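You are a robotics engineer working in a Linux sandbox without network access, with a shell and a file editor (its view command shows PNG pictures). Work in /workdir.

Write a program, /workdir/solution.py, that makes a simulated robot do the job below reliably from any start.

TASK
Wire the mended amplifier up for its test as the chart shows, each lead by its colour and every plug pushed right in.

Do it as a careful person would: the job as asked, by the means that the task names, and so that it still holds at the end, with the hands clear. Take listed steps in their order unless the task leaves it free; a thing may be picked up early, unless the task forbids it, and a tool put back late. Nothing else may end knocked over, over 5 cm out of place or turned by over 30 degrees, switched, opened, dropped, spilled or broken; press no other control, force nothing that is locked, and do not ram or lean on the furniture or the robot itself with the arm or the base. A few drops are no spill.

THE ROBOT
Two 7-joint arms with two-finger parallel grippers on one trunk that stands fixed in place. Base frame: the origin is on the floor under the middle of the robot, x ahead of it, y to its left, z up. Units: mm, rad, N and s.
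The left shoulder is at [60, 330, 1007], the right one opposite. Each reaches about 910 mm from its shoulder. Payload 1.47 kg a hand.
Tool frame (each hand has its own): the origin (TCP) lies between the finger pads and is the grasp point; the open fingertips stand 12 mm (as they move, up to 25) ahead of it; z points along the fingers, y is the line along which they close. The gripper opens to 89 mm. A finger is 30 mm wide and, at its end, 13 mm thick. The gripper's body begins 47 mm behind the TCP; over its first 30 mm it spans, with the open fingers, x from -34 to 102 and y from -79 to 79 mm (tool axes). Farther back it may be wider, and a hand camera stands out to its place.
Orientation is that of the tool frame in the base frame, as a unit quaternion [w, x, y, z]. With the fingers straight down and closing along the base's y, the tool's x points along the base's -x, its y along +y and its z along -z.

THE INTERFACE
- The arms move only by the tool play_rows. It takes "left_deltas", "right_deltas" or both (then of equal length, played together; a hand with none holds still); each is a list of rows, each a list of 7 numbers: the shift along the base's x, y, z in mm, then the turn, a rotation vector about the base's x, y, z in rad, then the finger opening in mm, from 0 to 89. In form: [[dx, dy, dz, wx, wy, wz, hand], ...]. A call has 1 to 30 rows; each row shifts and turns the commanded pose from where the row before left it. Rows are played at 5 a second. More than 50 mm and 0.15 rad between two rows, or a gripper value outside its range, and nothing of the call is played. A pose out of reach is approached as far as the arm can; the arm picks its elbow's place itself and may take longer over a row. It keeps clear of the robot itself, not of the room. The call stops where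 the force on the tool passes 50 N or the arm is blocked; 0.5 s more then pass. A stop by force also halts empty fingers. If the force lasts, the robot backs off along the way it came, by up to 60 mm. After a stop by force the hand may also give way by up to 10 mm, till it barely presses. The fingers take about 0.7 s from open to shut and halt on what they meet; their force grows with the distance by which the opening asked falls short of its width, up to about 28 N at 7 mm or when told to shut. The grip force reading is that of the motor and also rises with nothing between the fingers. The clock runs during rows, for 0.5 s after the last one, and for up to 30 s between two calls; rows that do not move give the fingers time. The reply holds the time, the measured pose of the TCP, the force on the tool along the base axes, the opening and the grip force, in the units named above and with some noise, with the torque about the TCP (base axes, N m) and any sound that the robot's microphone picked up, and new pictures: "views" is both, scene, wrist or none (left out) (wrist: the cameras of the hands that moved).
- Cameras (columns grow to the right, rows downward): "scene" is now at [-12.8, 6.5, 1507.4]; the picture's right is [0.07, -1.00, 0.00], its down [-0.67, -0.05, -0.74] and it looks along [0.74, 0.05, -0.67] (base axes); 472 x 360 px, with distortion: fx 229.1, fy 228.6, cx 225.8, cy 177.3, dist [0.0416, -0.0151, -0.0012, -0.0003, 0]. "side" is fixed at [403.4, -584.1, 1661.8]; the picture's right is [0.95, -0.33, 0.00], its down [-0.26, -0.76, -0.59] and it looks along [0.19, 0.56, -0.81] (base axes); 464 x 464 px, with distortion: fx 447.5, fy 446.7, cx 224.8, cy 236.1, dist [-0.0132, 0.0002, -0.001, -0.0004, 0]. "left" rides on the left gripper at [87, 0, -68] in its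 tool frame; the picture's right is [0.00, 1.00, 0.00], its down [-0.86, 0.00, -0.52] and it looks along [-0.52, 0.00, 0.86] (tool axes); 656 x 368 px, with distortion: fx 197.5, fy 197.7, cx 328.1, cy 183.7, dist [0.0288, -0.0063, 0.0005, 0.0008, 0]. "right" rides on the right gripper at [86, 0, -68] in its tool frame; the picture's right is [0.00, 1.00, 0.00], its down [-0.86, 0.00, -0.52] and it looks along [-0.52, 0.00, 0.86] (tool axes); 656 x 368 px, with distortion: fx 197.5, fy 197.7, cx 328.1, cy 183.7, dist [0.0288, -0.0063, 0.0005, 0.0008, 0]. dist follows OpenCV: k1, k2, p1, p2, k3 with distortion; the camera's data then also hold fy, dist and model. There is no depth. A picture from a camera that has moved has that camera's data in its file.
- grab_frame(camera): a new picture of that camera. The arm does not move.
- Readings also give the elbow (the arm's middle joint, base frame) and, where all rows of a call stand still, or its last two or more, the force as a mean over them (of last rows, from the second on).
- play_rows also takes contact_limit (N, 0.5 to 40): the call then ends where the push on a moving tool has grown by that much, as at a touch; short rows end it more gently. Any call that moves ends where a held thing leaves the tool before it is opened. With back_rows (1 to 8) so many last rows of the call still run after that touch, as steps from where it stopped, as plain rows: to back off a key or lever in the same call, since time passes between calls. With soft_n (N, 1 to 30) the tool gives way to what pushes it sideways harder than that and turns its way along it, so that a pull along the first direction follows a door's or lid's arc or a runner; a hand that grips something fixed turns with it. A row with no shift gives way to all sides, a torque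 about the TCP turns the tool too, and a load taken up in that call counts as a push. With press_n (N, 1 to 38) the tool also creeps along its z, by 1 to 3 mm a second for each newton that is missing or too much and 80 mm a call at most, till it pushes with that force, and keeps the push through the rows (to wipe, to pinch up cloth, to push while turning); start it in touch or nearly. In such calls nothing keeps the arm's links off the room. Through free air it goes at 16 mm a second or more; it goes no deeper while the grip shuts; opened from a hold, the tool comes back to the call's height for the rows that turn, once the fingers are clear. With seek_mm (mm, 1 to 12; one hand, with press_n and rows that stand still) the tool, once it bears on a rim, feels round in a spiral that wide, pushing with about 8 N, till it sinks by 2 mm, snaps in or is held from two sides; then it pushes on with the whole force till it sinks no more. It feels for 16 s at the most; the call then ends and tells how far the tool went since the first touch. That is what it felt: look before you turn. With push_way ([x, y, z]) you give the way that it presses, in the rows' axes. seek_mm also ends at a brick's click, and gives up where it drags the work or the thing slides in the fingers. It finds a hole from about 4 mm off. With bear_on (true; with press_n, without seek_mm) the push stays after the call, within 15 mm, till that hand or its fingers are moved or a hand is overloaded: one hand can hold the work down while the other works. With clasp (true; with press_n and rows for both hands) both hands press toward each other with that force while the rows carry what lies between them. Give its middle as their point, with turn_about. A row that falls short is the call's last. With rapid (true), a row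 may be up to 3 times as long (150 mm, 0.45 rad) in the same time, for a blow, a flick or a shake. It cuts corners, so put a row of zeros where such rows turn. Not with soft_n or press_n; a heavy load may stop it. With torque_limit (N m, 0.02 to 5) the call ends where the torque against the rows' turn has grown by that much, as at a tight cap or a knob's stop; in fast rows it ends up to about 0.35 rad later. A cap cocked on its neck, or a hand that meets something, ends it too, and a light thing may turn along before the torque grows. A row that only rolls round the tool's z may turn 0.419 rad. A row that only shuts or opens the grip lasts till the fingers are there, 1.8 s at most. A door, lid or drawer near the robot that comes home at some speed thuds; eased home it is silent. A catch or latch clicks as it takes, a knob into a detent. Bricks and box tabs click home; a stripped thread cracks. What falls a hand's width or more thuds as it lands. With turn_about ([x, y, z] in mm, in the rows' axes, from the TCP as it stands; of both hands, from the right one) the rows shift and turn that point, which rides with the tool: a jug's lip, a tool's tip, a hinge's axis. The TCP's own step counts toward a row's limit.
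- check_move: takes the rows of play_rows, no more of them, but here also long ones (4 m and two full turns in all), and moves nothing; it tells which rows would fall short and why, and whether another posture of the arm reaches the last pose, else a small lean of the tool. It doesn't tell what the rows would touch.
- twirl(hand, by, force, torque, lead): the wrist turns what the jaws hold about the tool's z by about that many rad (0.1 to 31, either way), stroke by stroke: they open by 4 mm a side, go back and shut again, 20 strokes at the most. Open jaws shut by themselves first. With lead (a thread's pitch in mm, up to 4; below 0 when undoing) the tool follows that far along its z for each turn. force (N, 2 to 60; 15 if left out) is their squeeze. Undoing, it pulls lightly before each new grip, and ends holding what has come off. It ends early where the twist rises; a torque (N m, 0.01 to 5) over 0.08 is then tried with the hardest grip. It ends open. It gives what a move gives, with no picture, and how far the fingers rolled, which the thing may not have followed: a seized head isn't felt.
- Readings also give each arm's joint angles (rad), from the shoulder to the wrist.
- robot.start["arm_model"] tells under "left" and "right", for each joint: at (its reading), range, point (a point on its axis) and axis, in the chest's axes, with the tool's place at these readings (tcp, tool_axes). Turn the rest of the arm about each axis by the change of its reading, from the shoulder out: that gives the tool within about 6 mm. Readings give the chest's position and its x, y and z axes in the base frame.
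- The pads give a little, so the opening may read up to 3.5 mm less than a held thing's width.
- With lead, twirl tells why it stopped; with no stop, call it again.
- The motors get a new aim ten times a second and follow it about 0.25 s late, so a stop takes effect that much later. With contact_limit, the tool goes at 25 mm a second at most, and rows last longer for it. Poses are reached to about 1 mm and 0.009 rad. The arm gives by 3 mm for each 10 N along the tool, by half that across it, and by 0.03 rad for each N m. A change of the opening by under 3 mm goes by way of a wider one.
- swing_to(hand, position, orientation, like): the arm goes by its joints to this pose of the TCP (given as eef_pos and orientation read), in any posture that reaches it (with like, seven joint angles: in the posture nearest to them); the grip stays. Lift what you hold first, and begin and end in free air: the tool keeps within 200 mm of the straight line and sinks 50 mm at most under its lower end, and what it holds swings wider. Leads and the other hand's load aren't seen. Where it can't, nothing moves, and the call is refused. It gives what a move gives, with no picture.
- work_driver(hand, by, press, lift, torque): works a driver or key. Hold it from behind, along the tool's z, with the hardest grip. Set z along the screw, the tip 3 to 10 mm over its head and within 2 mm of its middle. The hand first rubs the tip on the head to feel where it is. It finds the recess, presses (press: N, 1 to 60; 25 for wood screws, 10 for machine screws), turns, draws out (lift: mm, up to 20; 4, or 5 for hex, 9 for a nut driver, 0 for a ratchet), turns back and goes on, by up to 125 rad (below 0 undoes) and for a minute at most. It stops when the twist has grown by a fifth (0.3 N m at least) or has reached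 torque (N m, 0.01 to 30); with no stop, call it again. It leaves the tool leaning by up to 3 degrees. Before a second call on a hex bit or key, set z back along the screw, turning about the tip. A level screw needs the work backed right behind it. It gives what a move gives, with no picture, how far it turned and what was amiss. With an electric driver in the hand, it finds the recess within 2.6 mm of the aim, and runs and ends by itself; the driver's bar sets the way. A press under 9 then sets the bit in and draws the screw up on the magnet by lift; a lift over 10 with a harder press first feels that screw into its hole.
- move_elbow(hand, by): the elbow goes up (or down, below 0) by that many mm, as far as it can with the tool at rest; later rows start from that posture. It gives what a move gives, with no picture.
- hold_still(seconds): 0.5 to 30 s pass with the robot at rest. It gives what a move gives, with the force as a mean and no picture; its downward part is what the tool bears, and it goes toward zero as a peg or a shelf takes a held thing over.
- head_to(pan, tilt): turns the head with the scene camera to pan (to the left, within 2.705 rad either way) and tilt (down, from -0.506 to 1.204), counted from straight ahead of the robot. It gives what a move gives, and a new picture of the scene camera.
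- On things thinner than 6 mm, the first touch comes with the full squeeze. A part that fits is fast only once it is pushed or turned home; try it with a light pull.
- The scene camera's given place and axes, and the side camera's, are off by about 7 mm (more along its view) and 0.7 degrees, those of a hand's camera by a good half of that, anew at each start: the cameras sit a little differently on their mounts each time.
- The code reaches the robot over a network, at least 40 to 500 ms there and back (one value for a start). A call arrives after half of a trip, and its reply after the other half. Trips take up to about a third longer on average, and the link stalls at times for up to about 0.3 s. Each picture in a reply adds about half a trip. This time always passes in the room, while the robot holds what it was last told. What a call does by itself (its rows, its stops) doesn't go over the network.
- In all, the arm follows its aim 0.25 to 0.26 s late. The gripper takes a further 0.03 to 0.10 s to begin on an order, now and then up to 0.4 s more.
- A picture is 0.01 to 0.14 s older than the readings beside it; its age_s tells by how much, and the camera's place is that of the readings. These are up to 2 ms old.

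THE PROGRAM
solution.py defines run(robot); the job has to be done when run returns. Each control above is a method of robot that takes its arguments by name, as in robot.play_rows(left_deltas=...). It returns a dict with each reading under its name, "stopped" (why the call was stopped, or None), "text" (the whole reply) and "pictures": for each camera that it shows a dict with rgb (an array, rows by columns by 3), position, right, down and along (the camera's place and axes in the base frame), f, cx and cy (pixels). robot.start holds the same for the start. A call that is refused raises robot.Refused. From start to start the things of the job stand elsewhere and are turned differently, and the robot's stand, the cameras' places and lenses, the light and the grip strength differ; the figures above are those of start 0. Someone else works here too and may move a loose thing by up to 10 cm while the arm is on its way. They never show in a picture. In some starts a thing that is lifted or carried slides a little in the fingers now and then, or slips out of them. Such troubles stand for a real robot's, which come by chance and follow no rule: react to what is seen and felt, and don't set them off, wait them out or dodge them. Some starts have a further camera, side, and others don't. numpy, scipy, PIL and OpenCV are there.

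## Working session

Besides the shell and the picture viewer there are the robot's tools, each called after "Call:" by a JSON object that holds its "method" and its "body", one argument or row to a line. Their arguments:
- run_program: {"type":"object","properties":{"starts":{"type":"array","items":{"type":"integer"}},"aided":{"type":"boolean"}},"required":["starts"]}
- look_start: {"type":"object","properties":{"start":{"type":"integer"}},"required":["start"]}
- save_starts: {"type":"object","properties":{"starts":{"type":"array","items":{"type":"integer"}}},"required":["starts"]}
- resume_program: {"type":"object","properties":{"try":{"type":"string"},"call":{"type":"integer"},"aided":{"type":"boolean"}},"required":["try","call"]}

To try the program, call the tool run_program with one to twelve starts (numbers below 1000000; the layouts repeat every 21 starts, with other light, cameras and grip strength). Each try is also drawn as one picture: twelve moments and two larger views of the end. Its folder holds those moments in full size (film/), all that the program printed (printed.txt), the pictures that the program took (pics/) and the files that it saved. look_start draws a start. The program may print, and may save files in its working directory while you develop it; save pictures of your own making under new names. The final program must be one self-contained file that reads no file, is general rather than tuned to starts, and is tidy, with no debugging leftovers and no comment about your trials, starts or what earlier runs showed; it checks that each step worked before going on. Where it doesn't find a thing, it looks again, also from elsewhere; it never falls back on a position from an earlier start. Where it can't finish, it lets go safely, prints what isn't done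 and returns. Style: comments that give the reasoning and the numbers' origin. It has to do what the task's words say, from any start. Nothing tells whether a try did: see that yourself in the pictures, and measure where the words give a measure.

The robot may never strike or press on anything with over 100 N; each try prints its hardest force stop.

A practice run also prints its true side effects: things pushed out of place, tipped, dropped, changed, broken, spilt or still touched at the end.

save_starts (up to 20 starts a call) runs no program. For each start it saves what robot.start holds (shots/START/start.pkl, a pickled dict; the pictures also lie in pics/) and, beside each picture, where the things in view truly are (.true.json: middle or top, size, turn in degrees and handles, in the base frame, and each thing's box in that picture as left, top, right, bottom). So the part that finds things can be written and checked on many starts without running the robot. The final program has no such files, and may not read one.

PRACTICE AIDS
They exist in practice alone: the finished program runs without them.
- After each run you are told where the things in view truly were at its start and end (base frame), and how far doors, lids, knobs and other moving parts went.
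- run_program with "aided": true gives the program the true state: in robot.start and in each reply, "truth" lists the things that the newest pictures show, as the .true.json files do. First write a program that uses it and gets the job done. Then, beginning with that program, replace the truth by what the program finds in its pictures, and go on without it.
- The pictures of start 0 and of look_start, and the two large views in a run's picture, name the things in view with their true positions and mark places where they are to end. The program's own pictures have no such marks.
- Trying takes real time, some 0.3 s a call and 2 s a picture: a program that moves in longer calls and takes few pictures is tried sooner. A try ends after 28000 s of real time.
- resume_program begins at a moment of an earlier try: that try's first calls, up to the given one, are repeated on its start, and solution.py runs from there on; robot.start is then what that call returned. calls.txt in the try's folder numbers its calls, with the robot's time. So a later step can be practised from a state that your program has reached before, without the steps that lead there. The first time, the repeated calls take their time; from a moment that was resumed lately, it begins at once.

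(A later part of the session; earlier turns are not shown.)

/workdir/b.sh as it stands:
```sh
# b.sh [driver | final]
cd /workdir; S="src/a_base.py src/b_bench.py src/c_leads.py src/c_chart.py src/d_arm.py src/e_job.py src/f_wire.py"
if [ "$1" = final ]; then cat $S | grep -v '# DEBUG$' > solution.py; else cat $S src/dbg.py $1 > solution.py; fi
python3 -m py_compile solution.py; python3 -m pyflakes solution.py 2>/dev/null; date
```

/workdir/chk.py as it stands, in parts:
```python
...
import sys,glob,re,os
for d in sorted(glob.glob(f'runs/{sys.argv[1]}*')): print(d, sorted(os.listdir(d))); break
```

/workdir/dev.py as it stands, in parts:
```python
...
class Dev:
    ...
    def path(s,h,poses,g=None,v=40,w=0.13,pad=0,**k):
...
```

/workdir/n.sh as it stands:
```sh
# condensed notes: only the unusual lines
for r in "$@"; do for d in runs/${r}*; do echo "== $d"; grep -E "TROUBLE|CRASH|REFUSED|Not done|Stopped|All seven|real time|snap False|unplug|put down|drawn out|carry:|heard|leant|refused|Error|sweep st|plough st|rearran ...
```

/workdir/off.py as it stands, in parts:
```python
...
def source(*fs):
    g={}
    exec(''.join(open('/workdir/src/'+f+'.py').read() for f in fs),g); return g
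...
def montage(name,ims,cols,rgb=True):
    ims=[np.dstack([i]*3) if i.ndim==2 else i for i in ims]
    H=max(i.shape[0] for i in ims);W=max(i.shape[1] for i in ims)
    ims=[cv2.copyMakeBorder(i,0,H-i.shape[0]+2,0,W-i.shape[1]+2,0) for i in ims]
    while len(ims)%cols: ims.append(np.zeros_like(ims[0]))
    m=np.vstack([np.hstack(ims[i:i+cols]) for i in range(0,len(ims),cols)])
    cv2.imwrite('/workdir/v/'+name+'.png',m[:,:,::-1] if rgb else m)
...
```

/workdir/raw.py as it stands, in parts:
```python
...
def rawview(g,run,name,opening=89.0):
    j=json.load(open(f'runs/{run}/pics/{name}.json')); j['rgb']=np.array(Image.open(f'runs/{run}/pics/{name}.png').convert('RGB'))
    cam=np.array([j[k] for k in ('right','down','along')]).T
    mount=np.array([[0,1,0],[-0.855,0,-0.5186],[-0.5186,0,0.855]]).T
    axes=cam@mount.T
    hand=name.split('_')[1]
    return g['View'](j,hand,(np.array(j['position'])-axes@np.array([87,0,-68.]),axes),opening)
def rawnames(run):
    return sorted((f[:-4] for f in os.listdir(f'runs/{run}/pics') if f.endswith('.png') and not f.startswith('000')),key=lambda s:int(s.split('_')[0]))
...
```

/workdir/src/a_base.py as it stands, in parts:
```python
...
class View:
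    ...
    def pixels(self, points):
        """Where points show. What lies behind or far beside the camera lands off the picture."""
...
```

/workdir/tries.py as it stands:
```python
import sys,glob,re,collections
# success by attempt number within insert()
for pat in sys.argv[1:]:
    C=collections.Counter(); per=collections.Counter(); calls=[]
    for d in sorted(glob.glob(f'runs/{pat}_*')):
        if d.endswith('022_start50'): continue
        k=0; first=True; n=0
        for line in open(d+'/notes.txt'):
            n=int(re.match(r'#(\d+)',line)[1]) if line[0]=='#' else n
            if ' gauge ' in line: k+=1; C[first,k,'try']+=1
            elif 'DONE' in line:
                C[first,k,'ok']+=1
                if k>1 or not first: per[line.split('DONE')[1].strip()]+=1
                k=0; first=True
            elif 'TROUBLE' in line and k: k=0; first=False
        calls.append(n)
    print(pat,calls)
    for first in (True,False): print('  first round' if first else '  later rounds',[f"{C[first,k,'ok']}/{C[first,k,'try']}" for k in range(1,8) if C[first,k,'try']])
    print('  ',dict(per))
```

```bash
cd /workdir; grep -c "All seven" runs/039*/notes.txt | tr '\n' ' '; echo; grep -h review runs/039*/notes.txt | cut -c1-110; python3 tries.py 039; N=14 W=125 bash n.sh 039; grep -B3 "DONE meter A" runs/039_start99/notes.txt | cut -c1-150
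```

```text
runs/039_start100/notes.txt:1 runs/039_start101/notes.txt:1 runs/039_start103/notes.txt:1 runs/039_start104/notes.txt:1 runs/039_start105/notes.txt:1 runs/039_start123/notes.txt:1 runs/039_start218/notes.txt:1 runs/039_start88/notes.txt:1 runs/039_start98/notes.txt:1 runs/039_start99/notes.txt:1 
#21 review True [668.9   9.7 741.8] [9, 5, 11, 10, 8, 5, 10, 10] 
#21 review True [670.3   9.  741.9] [11, 5, 9, 11, 10, 5, 10, 9] refused
#41 review True [670.4   8.9 741.8] [9, 6, 11, 10, 11, 6, 11, 11] 
#21 review True [670.3  10.  742.1] [10, 5, 11, 10, 10, 5, 10, 11] 
#21 review True [670.1   9.4 741.8] [11, 6, 10, 11, 10, 5, 10, 11] refused
#41 review True [670.1   9.5 741.8] [10, 5, 11, 12, 11, 6, 12, 12] 
#21 review True [670.1  10.  742.2] [11, 4, 11, 10, 8, 5, 10, 10] 
#22 review True [670.    8.3 742. ] [11, 5, 11, 11, 10, 5, 10, 11] 
#21 review True [669.5   8.9 741.9] [11, 5, 10, 11, 9, 5, 10, 11] 
#22 review True [669.5 110.  742.3] [11, 5, 10, 10, 6, 5, 11, 8] refused
#42 review True [669.7 110.  742.3] [6, 7, 12, 10, 11, 6, 11, 11] 
#21 review True [670.4   8.5 742.1] [11, 5, 11, 11, 11, 5, 11, 11] 
#21 review True [670.7  58.8 741.8] [11, 4, 10, 11, 10, 5, 10, 11] 
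039 [434, 614, 520, 593, 519, 493, 539, 550, 518, 555]
  first round ['125/141', '8/16', '4/8', '2/4', '2/2']
  later rounds []
   {'amplifier V+': 2, 'amplifier GND': 3, 'amplifier COM': 2, 'supply 0 V': 3, 'amplifier IN': 3, 'supply +12 V': 1, 'speaker +': 1, 'generator COM': 1}
== runs/039_start100
#434 All seven leads are plugged in as the chart shows.
#434 real time 1450
== runs/039_start101
#21 review True [670.3 9. 741.9] [11, 5, 9, 11, 10, 5, 10, 9] refused
#70 push: snap False proud 2.0 F 0.5 w 11.4 [-4.2 4.7 8.2] 4.9 [-6.1 4.1 15.3] 2.6 [-8.6 4.1 17.7] 1.9 [-4. 3.4 18. ] 1.8
#85 push: snap False proud 2.0 F 4.9 w 11.5 [-8.6 3. 13.3] 2.6 [-6.5 2.2 15.4] 2.0 [-7.2 2.7 19.8] 1.9
#100 push: snap False proud 2.5 F 6.1 w 11.8 [-4.1 2.2 7.7] 5.5 [-5.2 3.1 12.3] 3.0 [-9.2 2.1 20.1] 2.4
#119 ['heard: pop']
#122 sweep stopped [-17.2 28.2 0.6] [-0.3, -1.1, 0.3]
#136 rearrange inf tug inf anew 550
#144 ['heard: pop']
#284 push: snap False proud 2.1 F 8.5 w 11.4 [-6.7 -2.1 13.5] 2.6 [-7.2 -1.4 16.8] 2.3 [-6.6 -2.6 19.8] 2.0
#420 push: snap False proud 2.2 F 6.1 w 11.6 [-7.6 5. 15. ] 2.7 [-8.1 4.9 18.9] 2.1 [-4.2 2.4 19.2] 2.0
#601 push: snap True proud 2.1 F 6.9 w 11.4 [-4.1 5.1 13.5] 2.3* [-1.6 3. 19.7] 2.0*
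#614 All seven leads are plugged in as the chart shows.
#614 real time 2278
== runs/039_start103
#193 push: snap False proud 3.9 F 6.4 w 11.6 [-4.5 0. 12. ] 5.9 [-4.6 1.6 19.1] 3.9
#207 push: snap False proud 2.3 F 7.2 w 11.8 [-8.3 2.8 16. ] 2.6 [-8.4 2. 20.8] 2.3
#291 now cost 420 style (0, 20) yaw -165
#295 put down 22 [ 12.5 -415.4 90. ] -118
#364 now cost 416 style (-12, 20) yaw -169
#368 put down 26 [-39.8 360. 90. ] -178
#507 push: snap True proud 2.1 F 6.9 w 11.5 [-3.2 1.2 13.2] 2.1* [-4.3 0.9 20.2] 2.1*
#520 All seven leads are plugged in as the chart shows.
#520 real time 1657
== runs/039_start104
#21 review True [670.1 9.4 741.8] [11, 6, 10, 11, 10, 5, 10, 11] refused
#57 straighten from -100 [(603,-66,747.3 y-68 d0 s0.96), (553,160,747.3 y90 d0 s0.85)] [555.1 159.5 786.8]
#63 taut [ 561. -205.4 792.9] [0.2, 2.5, 0.6] stopped in row 30 (right hand): the force on the tool changed by as much as was
#90 swing refused
#207 push: snap True proud 1.9 F 8.0 w 11.6 [-5.1 -2.6 13.4] 3.3 [-4.1 -2.6 14.5] 1.9* [-3.2 -2.2 19.5] 1.4*
#211 ['heard: pop']
#222 push: snap False proud -0.0 F 2.8 w 11.8 [-3.3 -2.4 5.7] 3.6 [-5.8 -4.7 10.9] 0.8 [-6.3 -5.6 17.1] 0.1 [-5.7 -4.8 18.5] 
#237 push: snap False proud 2.3 F 3.5 w 11.7 [-6.6 -1.9 8.1] 5.2 [-6.8 -2.6 12.9] 3.0 [-5.5 -3.1 17.9] 2.4
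#252 push: snap True proud 1.6 F 8.8 w 11.1 [-4.8 -2.2 14.3] 3.3 [-3. -0.8 16. ] 1.6* [-3.2 -1.5 18.9] 1.8*
#256 ['heard: pop']
#325 push: snap False proud 2.2 F 2.5 w 11.8 [-5.9 -3.1 8.8] 5.5 [-4.1 -2.2 12.8] 3.2 [-6.5 -3.9 18.4] 2.0
#435 now cost 496 style (-12, 20) yaw 161
#439 put down 33 [ 10.6 479. 90. ] 122
#593 All seven leads are plugged in as the chart shows.
== runs/039_start105
#77 push: snap True proud 2.4 F 5.1 w 11.3 [-8.5 0.5 15.3] 6.6 [-2.4 -0.2 13.4] 3.7* [-4.6 0.5 18.4] 2.4*
#81 ['heard: pop']
#208 push: snap True proud 1.3 F 5.7 w 11.7 [-5.8 2.8 9.8] 4.8 [-8.1 3.3 16.7] 1.4* [-7.9 3.7 19.7] 1.3*
#212 ['heard: pop']
#255 push: snap True proud -3.0 F 8.2 w 12.0 [-4.5 2. 9.4] -2.7* [-6.2 1.5 13.2] -3.1* [-7.1 1.5 17.5] -3.0*
#493 push: snap True proud 2.0 F 5.6 w 11.7 [-4.9 -0.7 12.9] 2.2* [-4.3 1.2 18.9] 2.0*
#506 push: snap True proud 1.7 F 6.7 w 11.5 [-2.7 3.8 11.6] 1.8* [-4.5 2.3 19.5] 1.8*
#519 All seven leads are plugged in as the chart shows.
#519 real time 1714
== runs/039_start123
#153 TROUBLE black lead: the fingers did not close on one plug
#451 ['heard: pop']
#480 push: snap True proud 0.9 F 5.4 w 11.6 [-8.2 0.9 13.3] 1.0* [-6.2 -0.1 17.7] 0.9*
#493 All seven leads are plugged in as the chart shows.
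#493 real time 1598
== runs/039_start218
#39 straighten from -20 [(573,110,747.4 y-64 d0 s0.85)] [554.6 238.9 786.9]
#46 taut [ 557.4 -124.6 792.7] [0.2, 3.0, -0.4] stopped in row 30 (right hand): the force on the tool changed by as much as w
#187 push: snap False proud 1.7 F 7.2 w 11.7 [-5. -2.3 13.3] 3.1 [-5.6 -2. 16.8] 2.5 [-4.1 -1.5 18.9] 1.8
#298 now cost 420 style (-12, 20) yaw -154
#302 put down 22 [ 10.4 -389.9 90. ] -166
#418 push: snap False proud 2.0 F 4.6 w 12.3 [-3.3 0.5 10.1] 4.4 [-4.9 1.2 18. ] 2.1
#433 push: snap False proud 1.9 F 6.8 w 12.4 [-5.7 2.4 15.6] 3.6 [-4.3 2. 17. ] 2.4 [-4.8 1.5 19.2] 1.9
#539 All seven leads are plugged in as the chart shows.
#539 real time 1904
== runs/039_start88
#22 review True [669.5 110. 742.3] [11, 5, 10, 10, 6, 5, 11, 8] refused
#298 push: snap False proud 2.7 F 6.2 w 11.5 [-2.9 2.2 13.9] 3.3 [-3.6 0.8 18.3] 2.7
#311 push: snap False proud 1.9 F 6.3 w 11.5 [-3.1 -1.7 13.5] 2.5 [-3. -0.5 18.8] 2.0
#326 push: snap False proud 2.4 F 7.0 w 11.5 [-4.7 0.4 13.8] 3.1 [-3.3 -0.3 18.4] 2.4
#379 now cost 416 style (-12, 20) yaw -170
#383 put down 22 [ -40. -360. 90.] 179
#454 now cost 412 style (-12, 20) yaw -145
#458 put down 24 [-40.1 389.8 90. ] -112
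#537 push: snap True proud 5.8 F 9.5 w 12.2 [-9.5 0.9 21.3] 5.6*
#550 All seven leads are plugged in as the chart shows.
#550 real time 1901
== runs/039_start98
#197 push: snap False proud 2.2 F 4.7 w 11.7 [-7. 1.2 15.8] 2.5 [-8. 3.1 18.3] 2.2
#212 push: snap False proud 2.3 F 7.3 w 11.5 [-10.7 2.9 17.3] 2.5 [-6.3 2. 17.4] 2.4 [-4. 2.2 18.2] 2.3
#358 now cost 420 style (-12, 20) yaw -165
#362 put down 22 [ -39.9 -360. 90. ] -177
#505 push: snap True proud 1.4 F 5.6 w 12.0 [-2.7 2. 11.7] 1.4* [-4. 0.7 18.5] 1.3*
#518 All seven leads are plugged in as the chart shows.
#518 real time 1750
== runs/039_start99
#47 push: snap False proud 2.1 F 7.2 w 11.5 [-8.2 2.5 15.3] 2.8 [-7.6 4.1 16.9] 2.5 [-5. 2.7 19. ] 2.1
#61 push: snap True proud 1.2 F 4.2 w 11.6 [-8.6 4.2 9.8] 4.0 [-7.2 1.3 12.6] 1.6 [-8.6 4.1 22.1] 1.3*
#65 ['heard: pop']
#75 push: snap True proud 0.9 F 6.0 w 11.8 [-6.9 2.8 13.1] 1.2* [-4.7 3.2 18.3] 1.0*
#79 ['heard: pop']
#103 now cost 432 style (-24, 14) yaw -117
#107 put down 8 [-114.4 -63. 130. ] -146
#108 drawn out [-195. -117.7 130. ] [0.2, -0.4, 0.5]
#292 push: snap False proud 2.5 F 6.0 w 11.8 [-8.1 2.6 15.6] 2.9 [-9.2 2.7 18.5] 2.5 [-5.5 2.8 18.4] 2.5
#305 push: snap False proud 1.9 F 6.9 w 11.6 [-9.2 2.4 17. ] 2.2 [-7.5 2.1 18.7] 2.0
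#312 sweep stopped [-17.6 28.7 0.8] [-0.8, -1.0, -0.4]
#542 push: snap True proud 1.6 F 7.3 w 11.6 [-6.9 4.2 15.6] 1.6* [-7.3 4.1 19. ] 1.6*
#555 All seven leads are plugged in as the chart shows.
#555 real time 1801
#192    gauge 0.7 F [1.1 0.3 0.6]
#196    entry: off [-0.1  0.   4.3] left 12.0 F [-1.   0.1 -0.1]
#201    push: snap True proud 0.4 F 5.8 w 11.5 [-4.9  0.4  6.3] 5.5 [-4.8  1.9 11.7] 3.7 [-5.   1.6 14.7] 0.6* [-6.2  2.2 19.8] 0.4*
#204    DONE meter A
```

View /workdir/runs/039_start88/film.png

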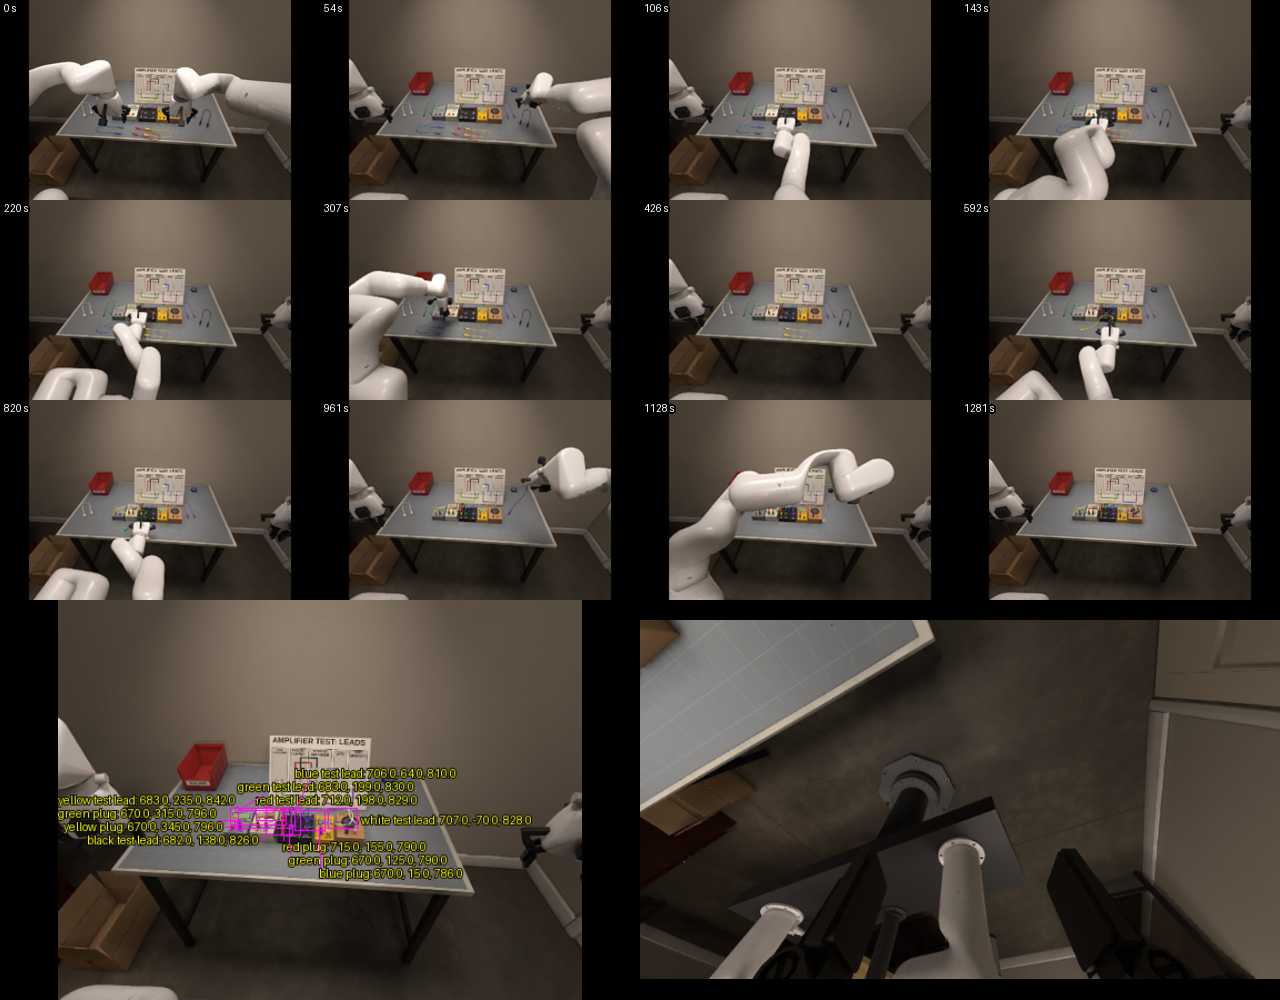

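```bash
cd /workdir; tail -9 runs/039_start88/notes.txt | cut -c1-140; echo; grep -A14 "^#44[0-9]" runs/039_start123/notes.txt | cut -c1-140 | tail -16; echo; grep -A7 "^#255" runs/039_start105/notes.txt | cut -c1-140; cat > ends.py <<'E'
from raw import *
# the speaker and meter in each run's last picture of the right hand
g=source('a_base','b_bench'); ims=[]
for run in sorted(os.path.basename(d) for d in glob.glob(f'runs/{sys.argv[1]}*')):
    n=[x for x in rawnames(run) if x.endswith('right')][-1]; v=rawview(g,run,n)
    c=v.position+v.axes[:,2]*0; u=v.pixels(np.array([v.position[0]+75,v.position[1]-5,800.]))
    im=cv2.resize(cv2.getRectSubPix(v.rgb,(230,130),(float(u[0]),float(max(u[1],65)))),None,fx=2,fy=2,interpolation=cv2.INTER_CUBIC); cv2.putText(im,run[4:],(5,18),0,0.6,(255,255,0),2); ims.append(im)
montage('a',ims,3)
E
python3 ends.py 039
```

```text
#514    entry: off [-0.1  0.5  4.5] left 6.6 F [-0.5 -0.4  3.8]
#517    push: snap True proud -0.0 F 6.8 w 11.5 [-3.1 -2.2 10.3] 0.1* [-4.7 -1.7 14.1] 0.0*
#520    DONE speaker +
#528 check: bare [] popped False doubted 3
#537    push: snap True proud 5.8 F 9.5 w 12.2 [-9.5  0.9 21.3] 5.6*
#537    pressed again amplifier IN 0.2
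#548 check: bare [] popped False doubted 0
#550 All seven leads are plugged in as the chart shows.
#550 real time 1901

#442    entry: off [-0.7 -1.1  4.4] left 14.7 F [-0.7 -0.3  0.6]
#443    seek: [-0.3  1.8 -0.2] True
#447    push: snap True proud -0.7 F 4.8 w 11.8 [-6.8 -2.2 13.9] -0.4* [-3.4 -1.6 12.8] -0.4* [-4.7 -2.9 15.3] -0.8*
#451        ['heard: pop']
#453    gauge 2.8 F [-0.1 -0.6  1.4]
#457    entry: off [-1.4 -1.2  5.6] left 10.2 F [-1.8  1.7  1. ]
#461    push: snap True proud 0.2 F 4.2 w 11.6 [-6.6  0.2 10.9] 4.0 [-7.3 -1.1 13.7] 0.2* [-5.9 -0.4 15.2] 0.3*
#464    DONE speaker +
#472 check: bare [] popped False doubted 1
#480    push: snap True proud 0.9 F 5.4 w 11.6 [-8.2  0.9 13.3] 1.0* [-6.2 -0.1 17.7] 0.9*
#480    pressed again speaker - 0.2
#491 check: bare [] popped False doubted 0
#493 All seven leads are plugged in as the chart shows.
#493 real time 1598

#255    push: snap True proud -3.0 F 8.2 w 12.0 [-4.5  2.   9.4] -2.7* [-6.2  1.5 13.2] -3.1* [-7.1  1.5 17.5] -3.0*
#259        ['heard: pop']
#261    gauge 1.8 F [ 0.  -0.3  1.2]
#265    entry: off [0.7 0.2 4.2] left 11.5 F [-1.5  0.6 -1. ]
#270    push: snap True proud -0.1 F 4.1 w 11.6 [-6.1  0.6  7.6] 5.3 [-5.4  0.2  8.3] -0.0* [-8.2  2.3 15.9] -0.1* [-4.4  3.7 14.9] -0.1*
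#273    DONE amplifier IN
#277 yellow look [-108.  180.] [(575,180,747.7 y114 d0 s0.95)]
#277    left takes (575,180,747.7 y114 d0 s0.95) cost -79 style (8.0, 20.0) yaw 114
```

View /workdir/v/a.png

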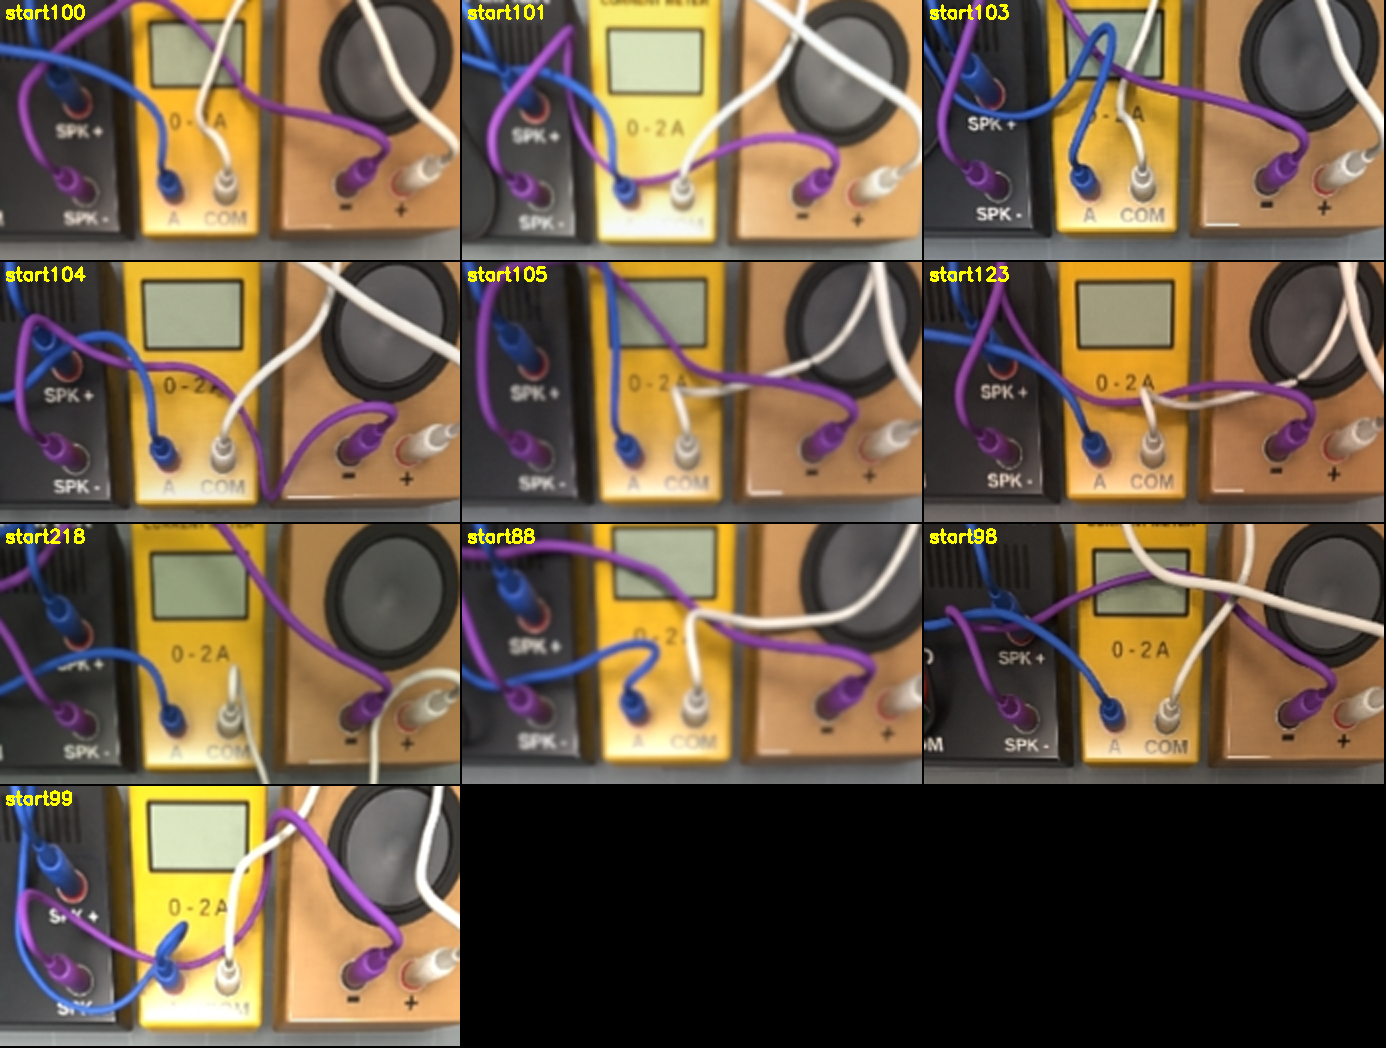

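```bash
cd /workdir; cp -r src src_039; bash b.sh final; cp solution.py final_b.py; diff final_a.py solution.py | grep '^>' | cut -c3- ; awk 'length>120' solution.py | wc -l; grep -c -i -E "debug|truth|pickle|Spy" solution.py
```

```text
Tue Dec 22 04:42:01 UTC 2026
    def at_height(self, pixel, z):
        ray = self.rays(pixel)[0]
        return self.position + ray * (z - self.position[2]) / ray[2]

    step, half = 0.25 if reach < 10 else 0.5, 10.0  # A wide search is only a rough one.
def ring_is_red(view, pixel, height):
    """Between its pale rings a red socket has 2.5 times as much red as green or blue, a black one 1.1."""
    ring = view.at_height(pixel, height) + [5.2 * heading(degrees) for degrees in range(0, 360, 30)]
    red, green, blue = view.sample(ring[None]).mean((0, 1)) + 8
    return red > 1.5 * max(green, blue)


        self.sightings = {}  # For each picture, the pixels of the sockets that it shows.
    def seek(self, view, shift, reach):
        """The pixels of the sockets that show within `reach` mm of their places, all shifted alike.
        Sockets 30 mm apart always differ in colour, so none is taken for its neighbour."""
        found = {name: find_socket(view, name, self.socket(name) + shift, reach) for name in SOCKETS}
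        return {name: pixel for name, pixel in found.items()
                if pixel is not None and ring_is_red(view, pixel, self.socket(name)[2]) == SOCKETS[name][3]}

    def sight(self, view):
        """Note the sockets that a picture shows; their number is returned. Until the mounts are
        known, the whole row may show up to 35 mm out of place."""
        shifts = itertools.product((0, -22, 22), (0, -22, 22), [0])
        self.sightings[view] = max((self.seek(view, shift, 14) for shift in shifts), key=len)
        return len(self.sightings[view])

    def misses(self, hand):
        """By how many pixels each socket that this hand saw lies off its fitted place."""
        places = dict(zip(SOCKETS, self.place(list(LAYOUT.values())) + list(self.offsets.values())))
        return np.concatenate([np.empty((0, 2))] + [
            view.mount(self.mounts[hand]).pixels([places[name] for name in found]) - list(found.values())
            for view, found in self.sightings.items() if found and view.hand == hand])
        away. A mount is off by some 4 mm and 7 mrad. A sighting is good to 0.15 px, but may be
        of the wrong thing: so a rough fit comes first, and a wide miss counts for little."""
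        spread = np.r_[np.tile([4, 4, 4, 7, 7, 7], 2), np.full(3 * len(SOCKETS), 1.0)]
            self.offsets = dict(zip(SOCKETS, x[16:].reshape(-1, 3).copy()))
        def costs(x, noise, wide):
            misses = np.concatenate([self.misses(hand) for hand in HANDS])
            size = (misses ** 2).sum(1, keepdims=True) / wide ** 2 + 1e-9
            return np.r_[(misses / noise * np.sqrt(np.log1p(size) / size)).ravel(), x[4:] / spread]

        x = np.r_[self.origin, self.yaw, *self.mounts.values(), *self.offsets.values()]
        for pixels in ((1.5, 4.5), (0.15, 1.0)):
            x = least_squares(costs, x, args=pixels, xtol=1e-5, ftol=1e-5).x
        adopt(x)

    def review(self):
        """Seek the sockets anew in all pictures, now that it is known where they must show.
        True if each hand then has 20 sightings that agree; its four pictures give about 35."""
        self.sightings = {view: self.seek(view, 0, 6) for view in self.sightings}
        self.adjust()
        return all(np.sum(np.linalg.norm(self.misses(hand), axis=1) < 1) >= 20 for hand in HANDS)
        bench, side = self.bench, SIDE[arm.hand]
        known = bench.origin is not None
            if (known or bench.recognise(view)) and bench.sight(view) >= 4:
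                bench.adjust()
            bench.sightings.pop(view, None)
    def measure_bench(self, hands, aside):
        """Measure the sockets and both cameras afresh. The pictures from above and those from
        the front are returned, or None if they do not agree."""
        self.bench = bench = Bench()
        overhead, frontal = [], []
        for hand in hands:
            for back, left, height, lean, views in ((-20, 390, 190, -20, overhead), (-70, 110, 140, -25, overhead),
                                                    (-110, 60, 140, -75, frontal)):
                arm.go((bench.place((back, (left + aside) * side, height)), bench.yaw + 180, lean), rest=2)
                bench.sight(views[-1])
                bench.adjust()
            self.park(arm)
        return (overhead, frontal) if bench.review() else None

    def survey(self):
        """Measure the sockets, read the chart and see where the leads lie."""
        pictures = self.measure_bench(HANDS, 0) or self.measure_bench(HANDS[::-1], -40) or self.measure_bench(HANDS, 25)
        if not pictures:
        bench, (overhead, frontal) = self.bench, pictures
        # A near tie goes the way that was seen first.
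        seen = max((guess.fitted(looks) for guess in guesses),
                   key=lambda fit: fit.score + 0.08 * (fit.axis @ plug.axis > 0))
        least = 0.45 if plug.colour == "black" else 0.6  # Its gleam and its shadow cost a black plug up to 0.35.
        if seen.score < least or norm(seen.middle - plug.middle) > 20:
    def __init__(self, robot):
        super().__init__(robot)
        self.steps = dict.fromkeys(COLOURS, 0)

        if grip.style == SQUARE and self.barring(free[0]):  # Work is undone only for a plug that can be had.
            self.tried.pop()
            return self.unplug(self.barring(free[0]))
        """Plug both ends of a lead in. That takes two steps if all goes well. A lead is given up
        after 30 in all, as more handling would only put the others at risk."""
        for _ in range(min(20, 30 - self.steps[colour])):
            self.steps[colour] += 1
0
0
```

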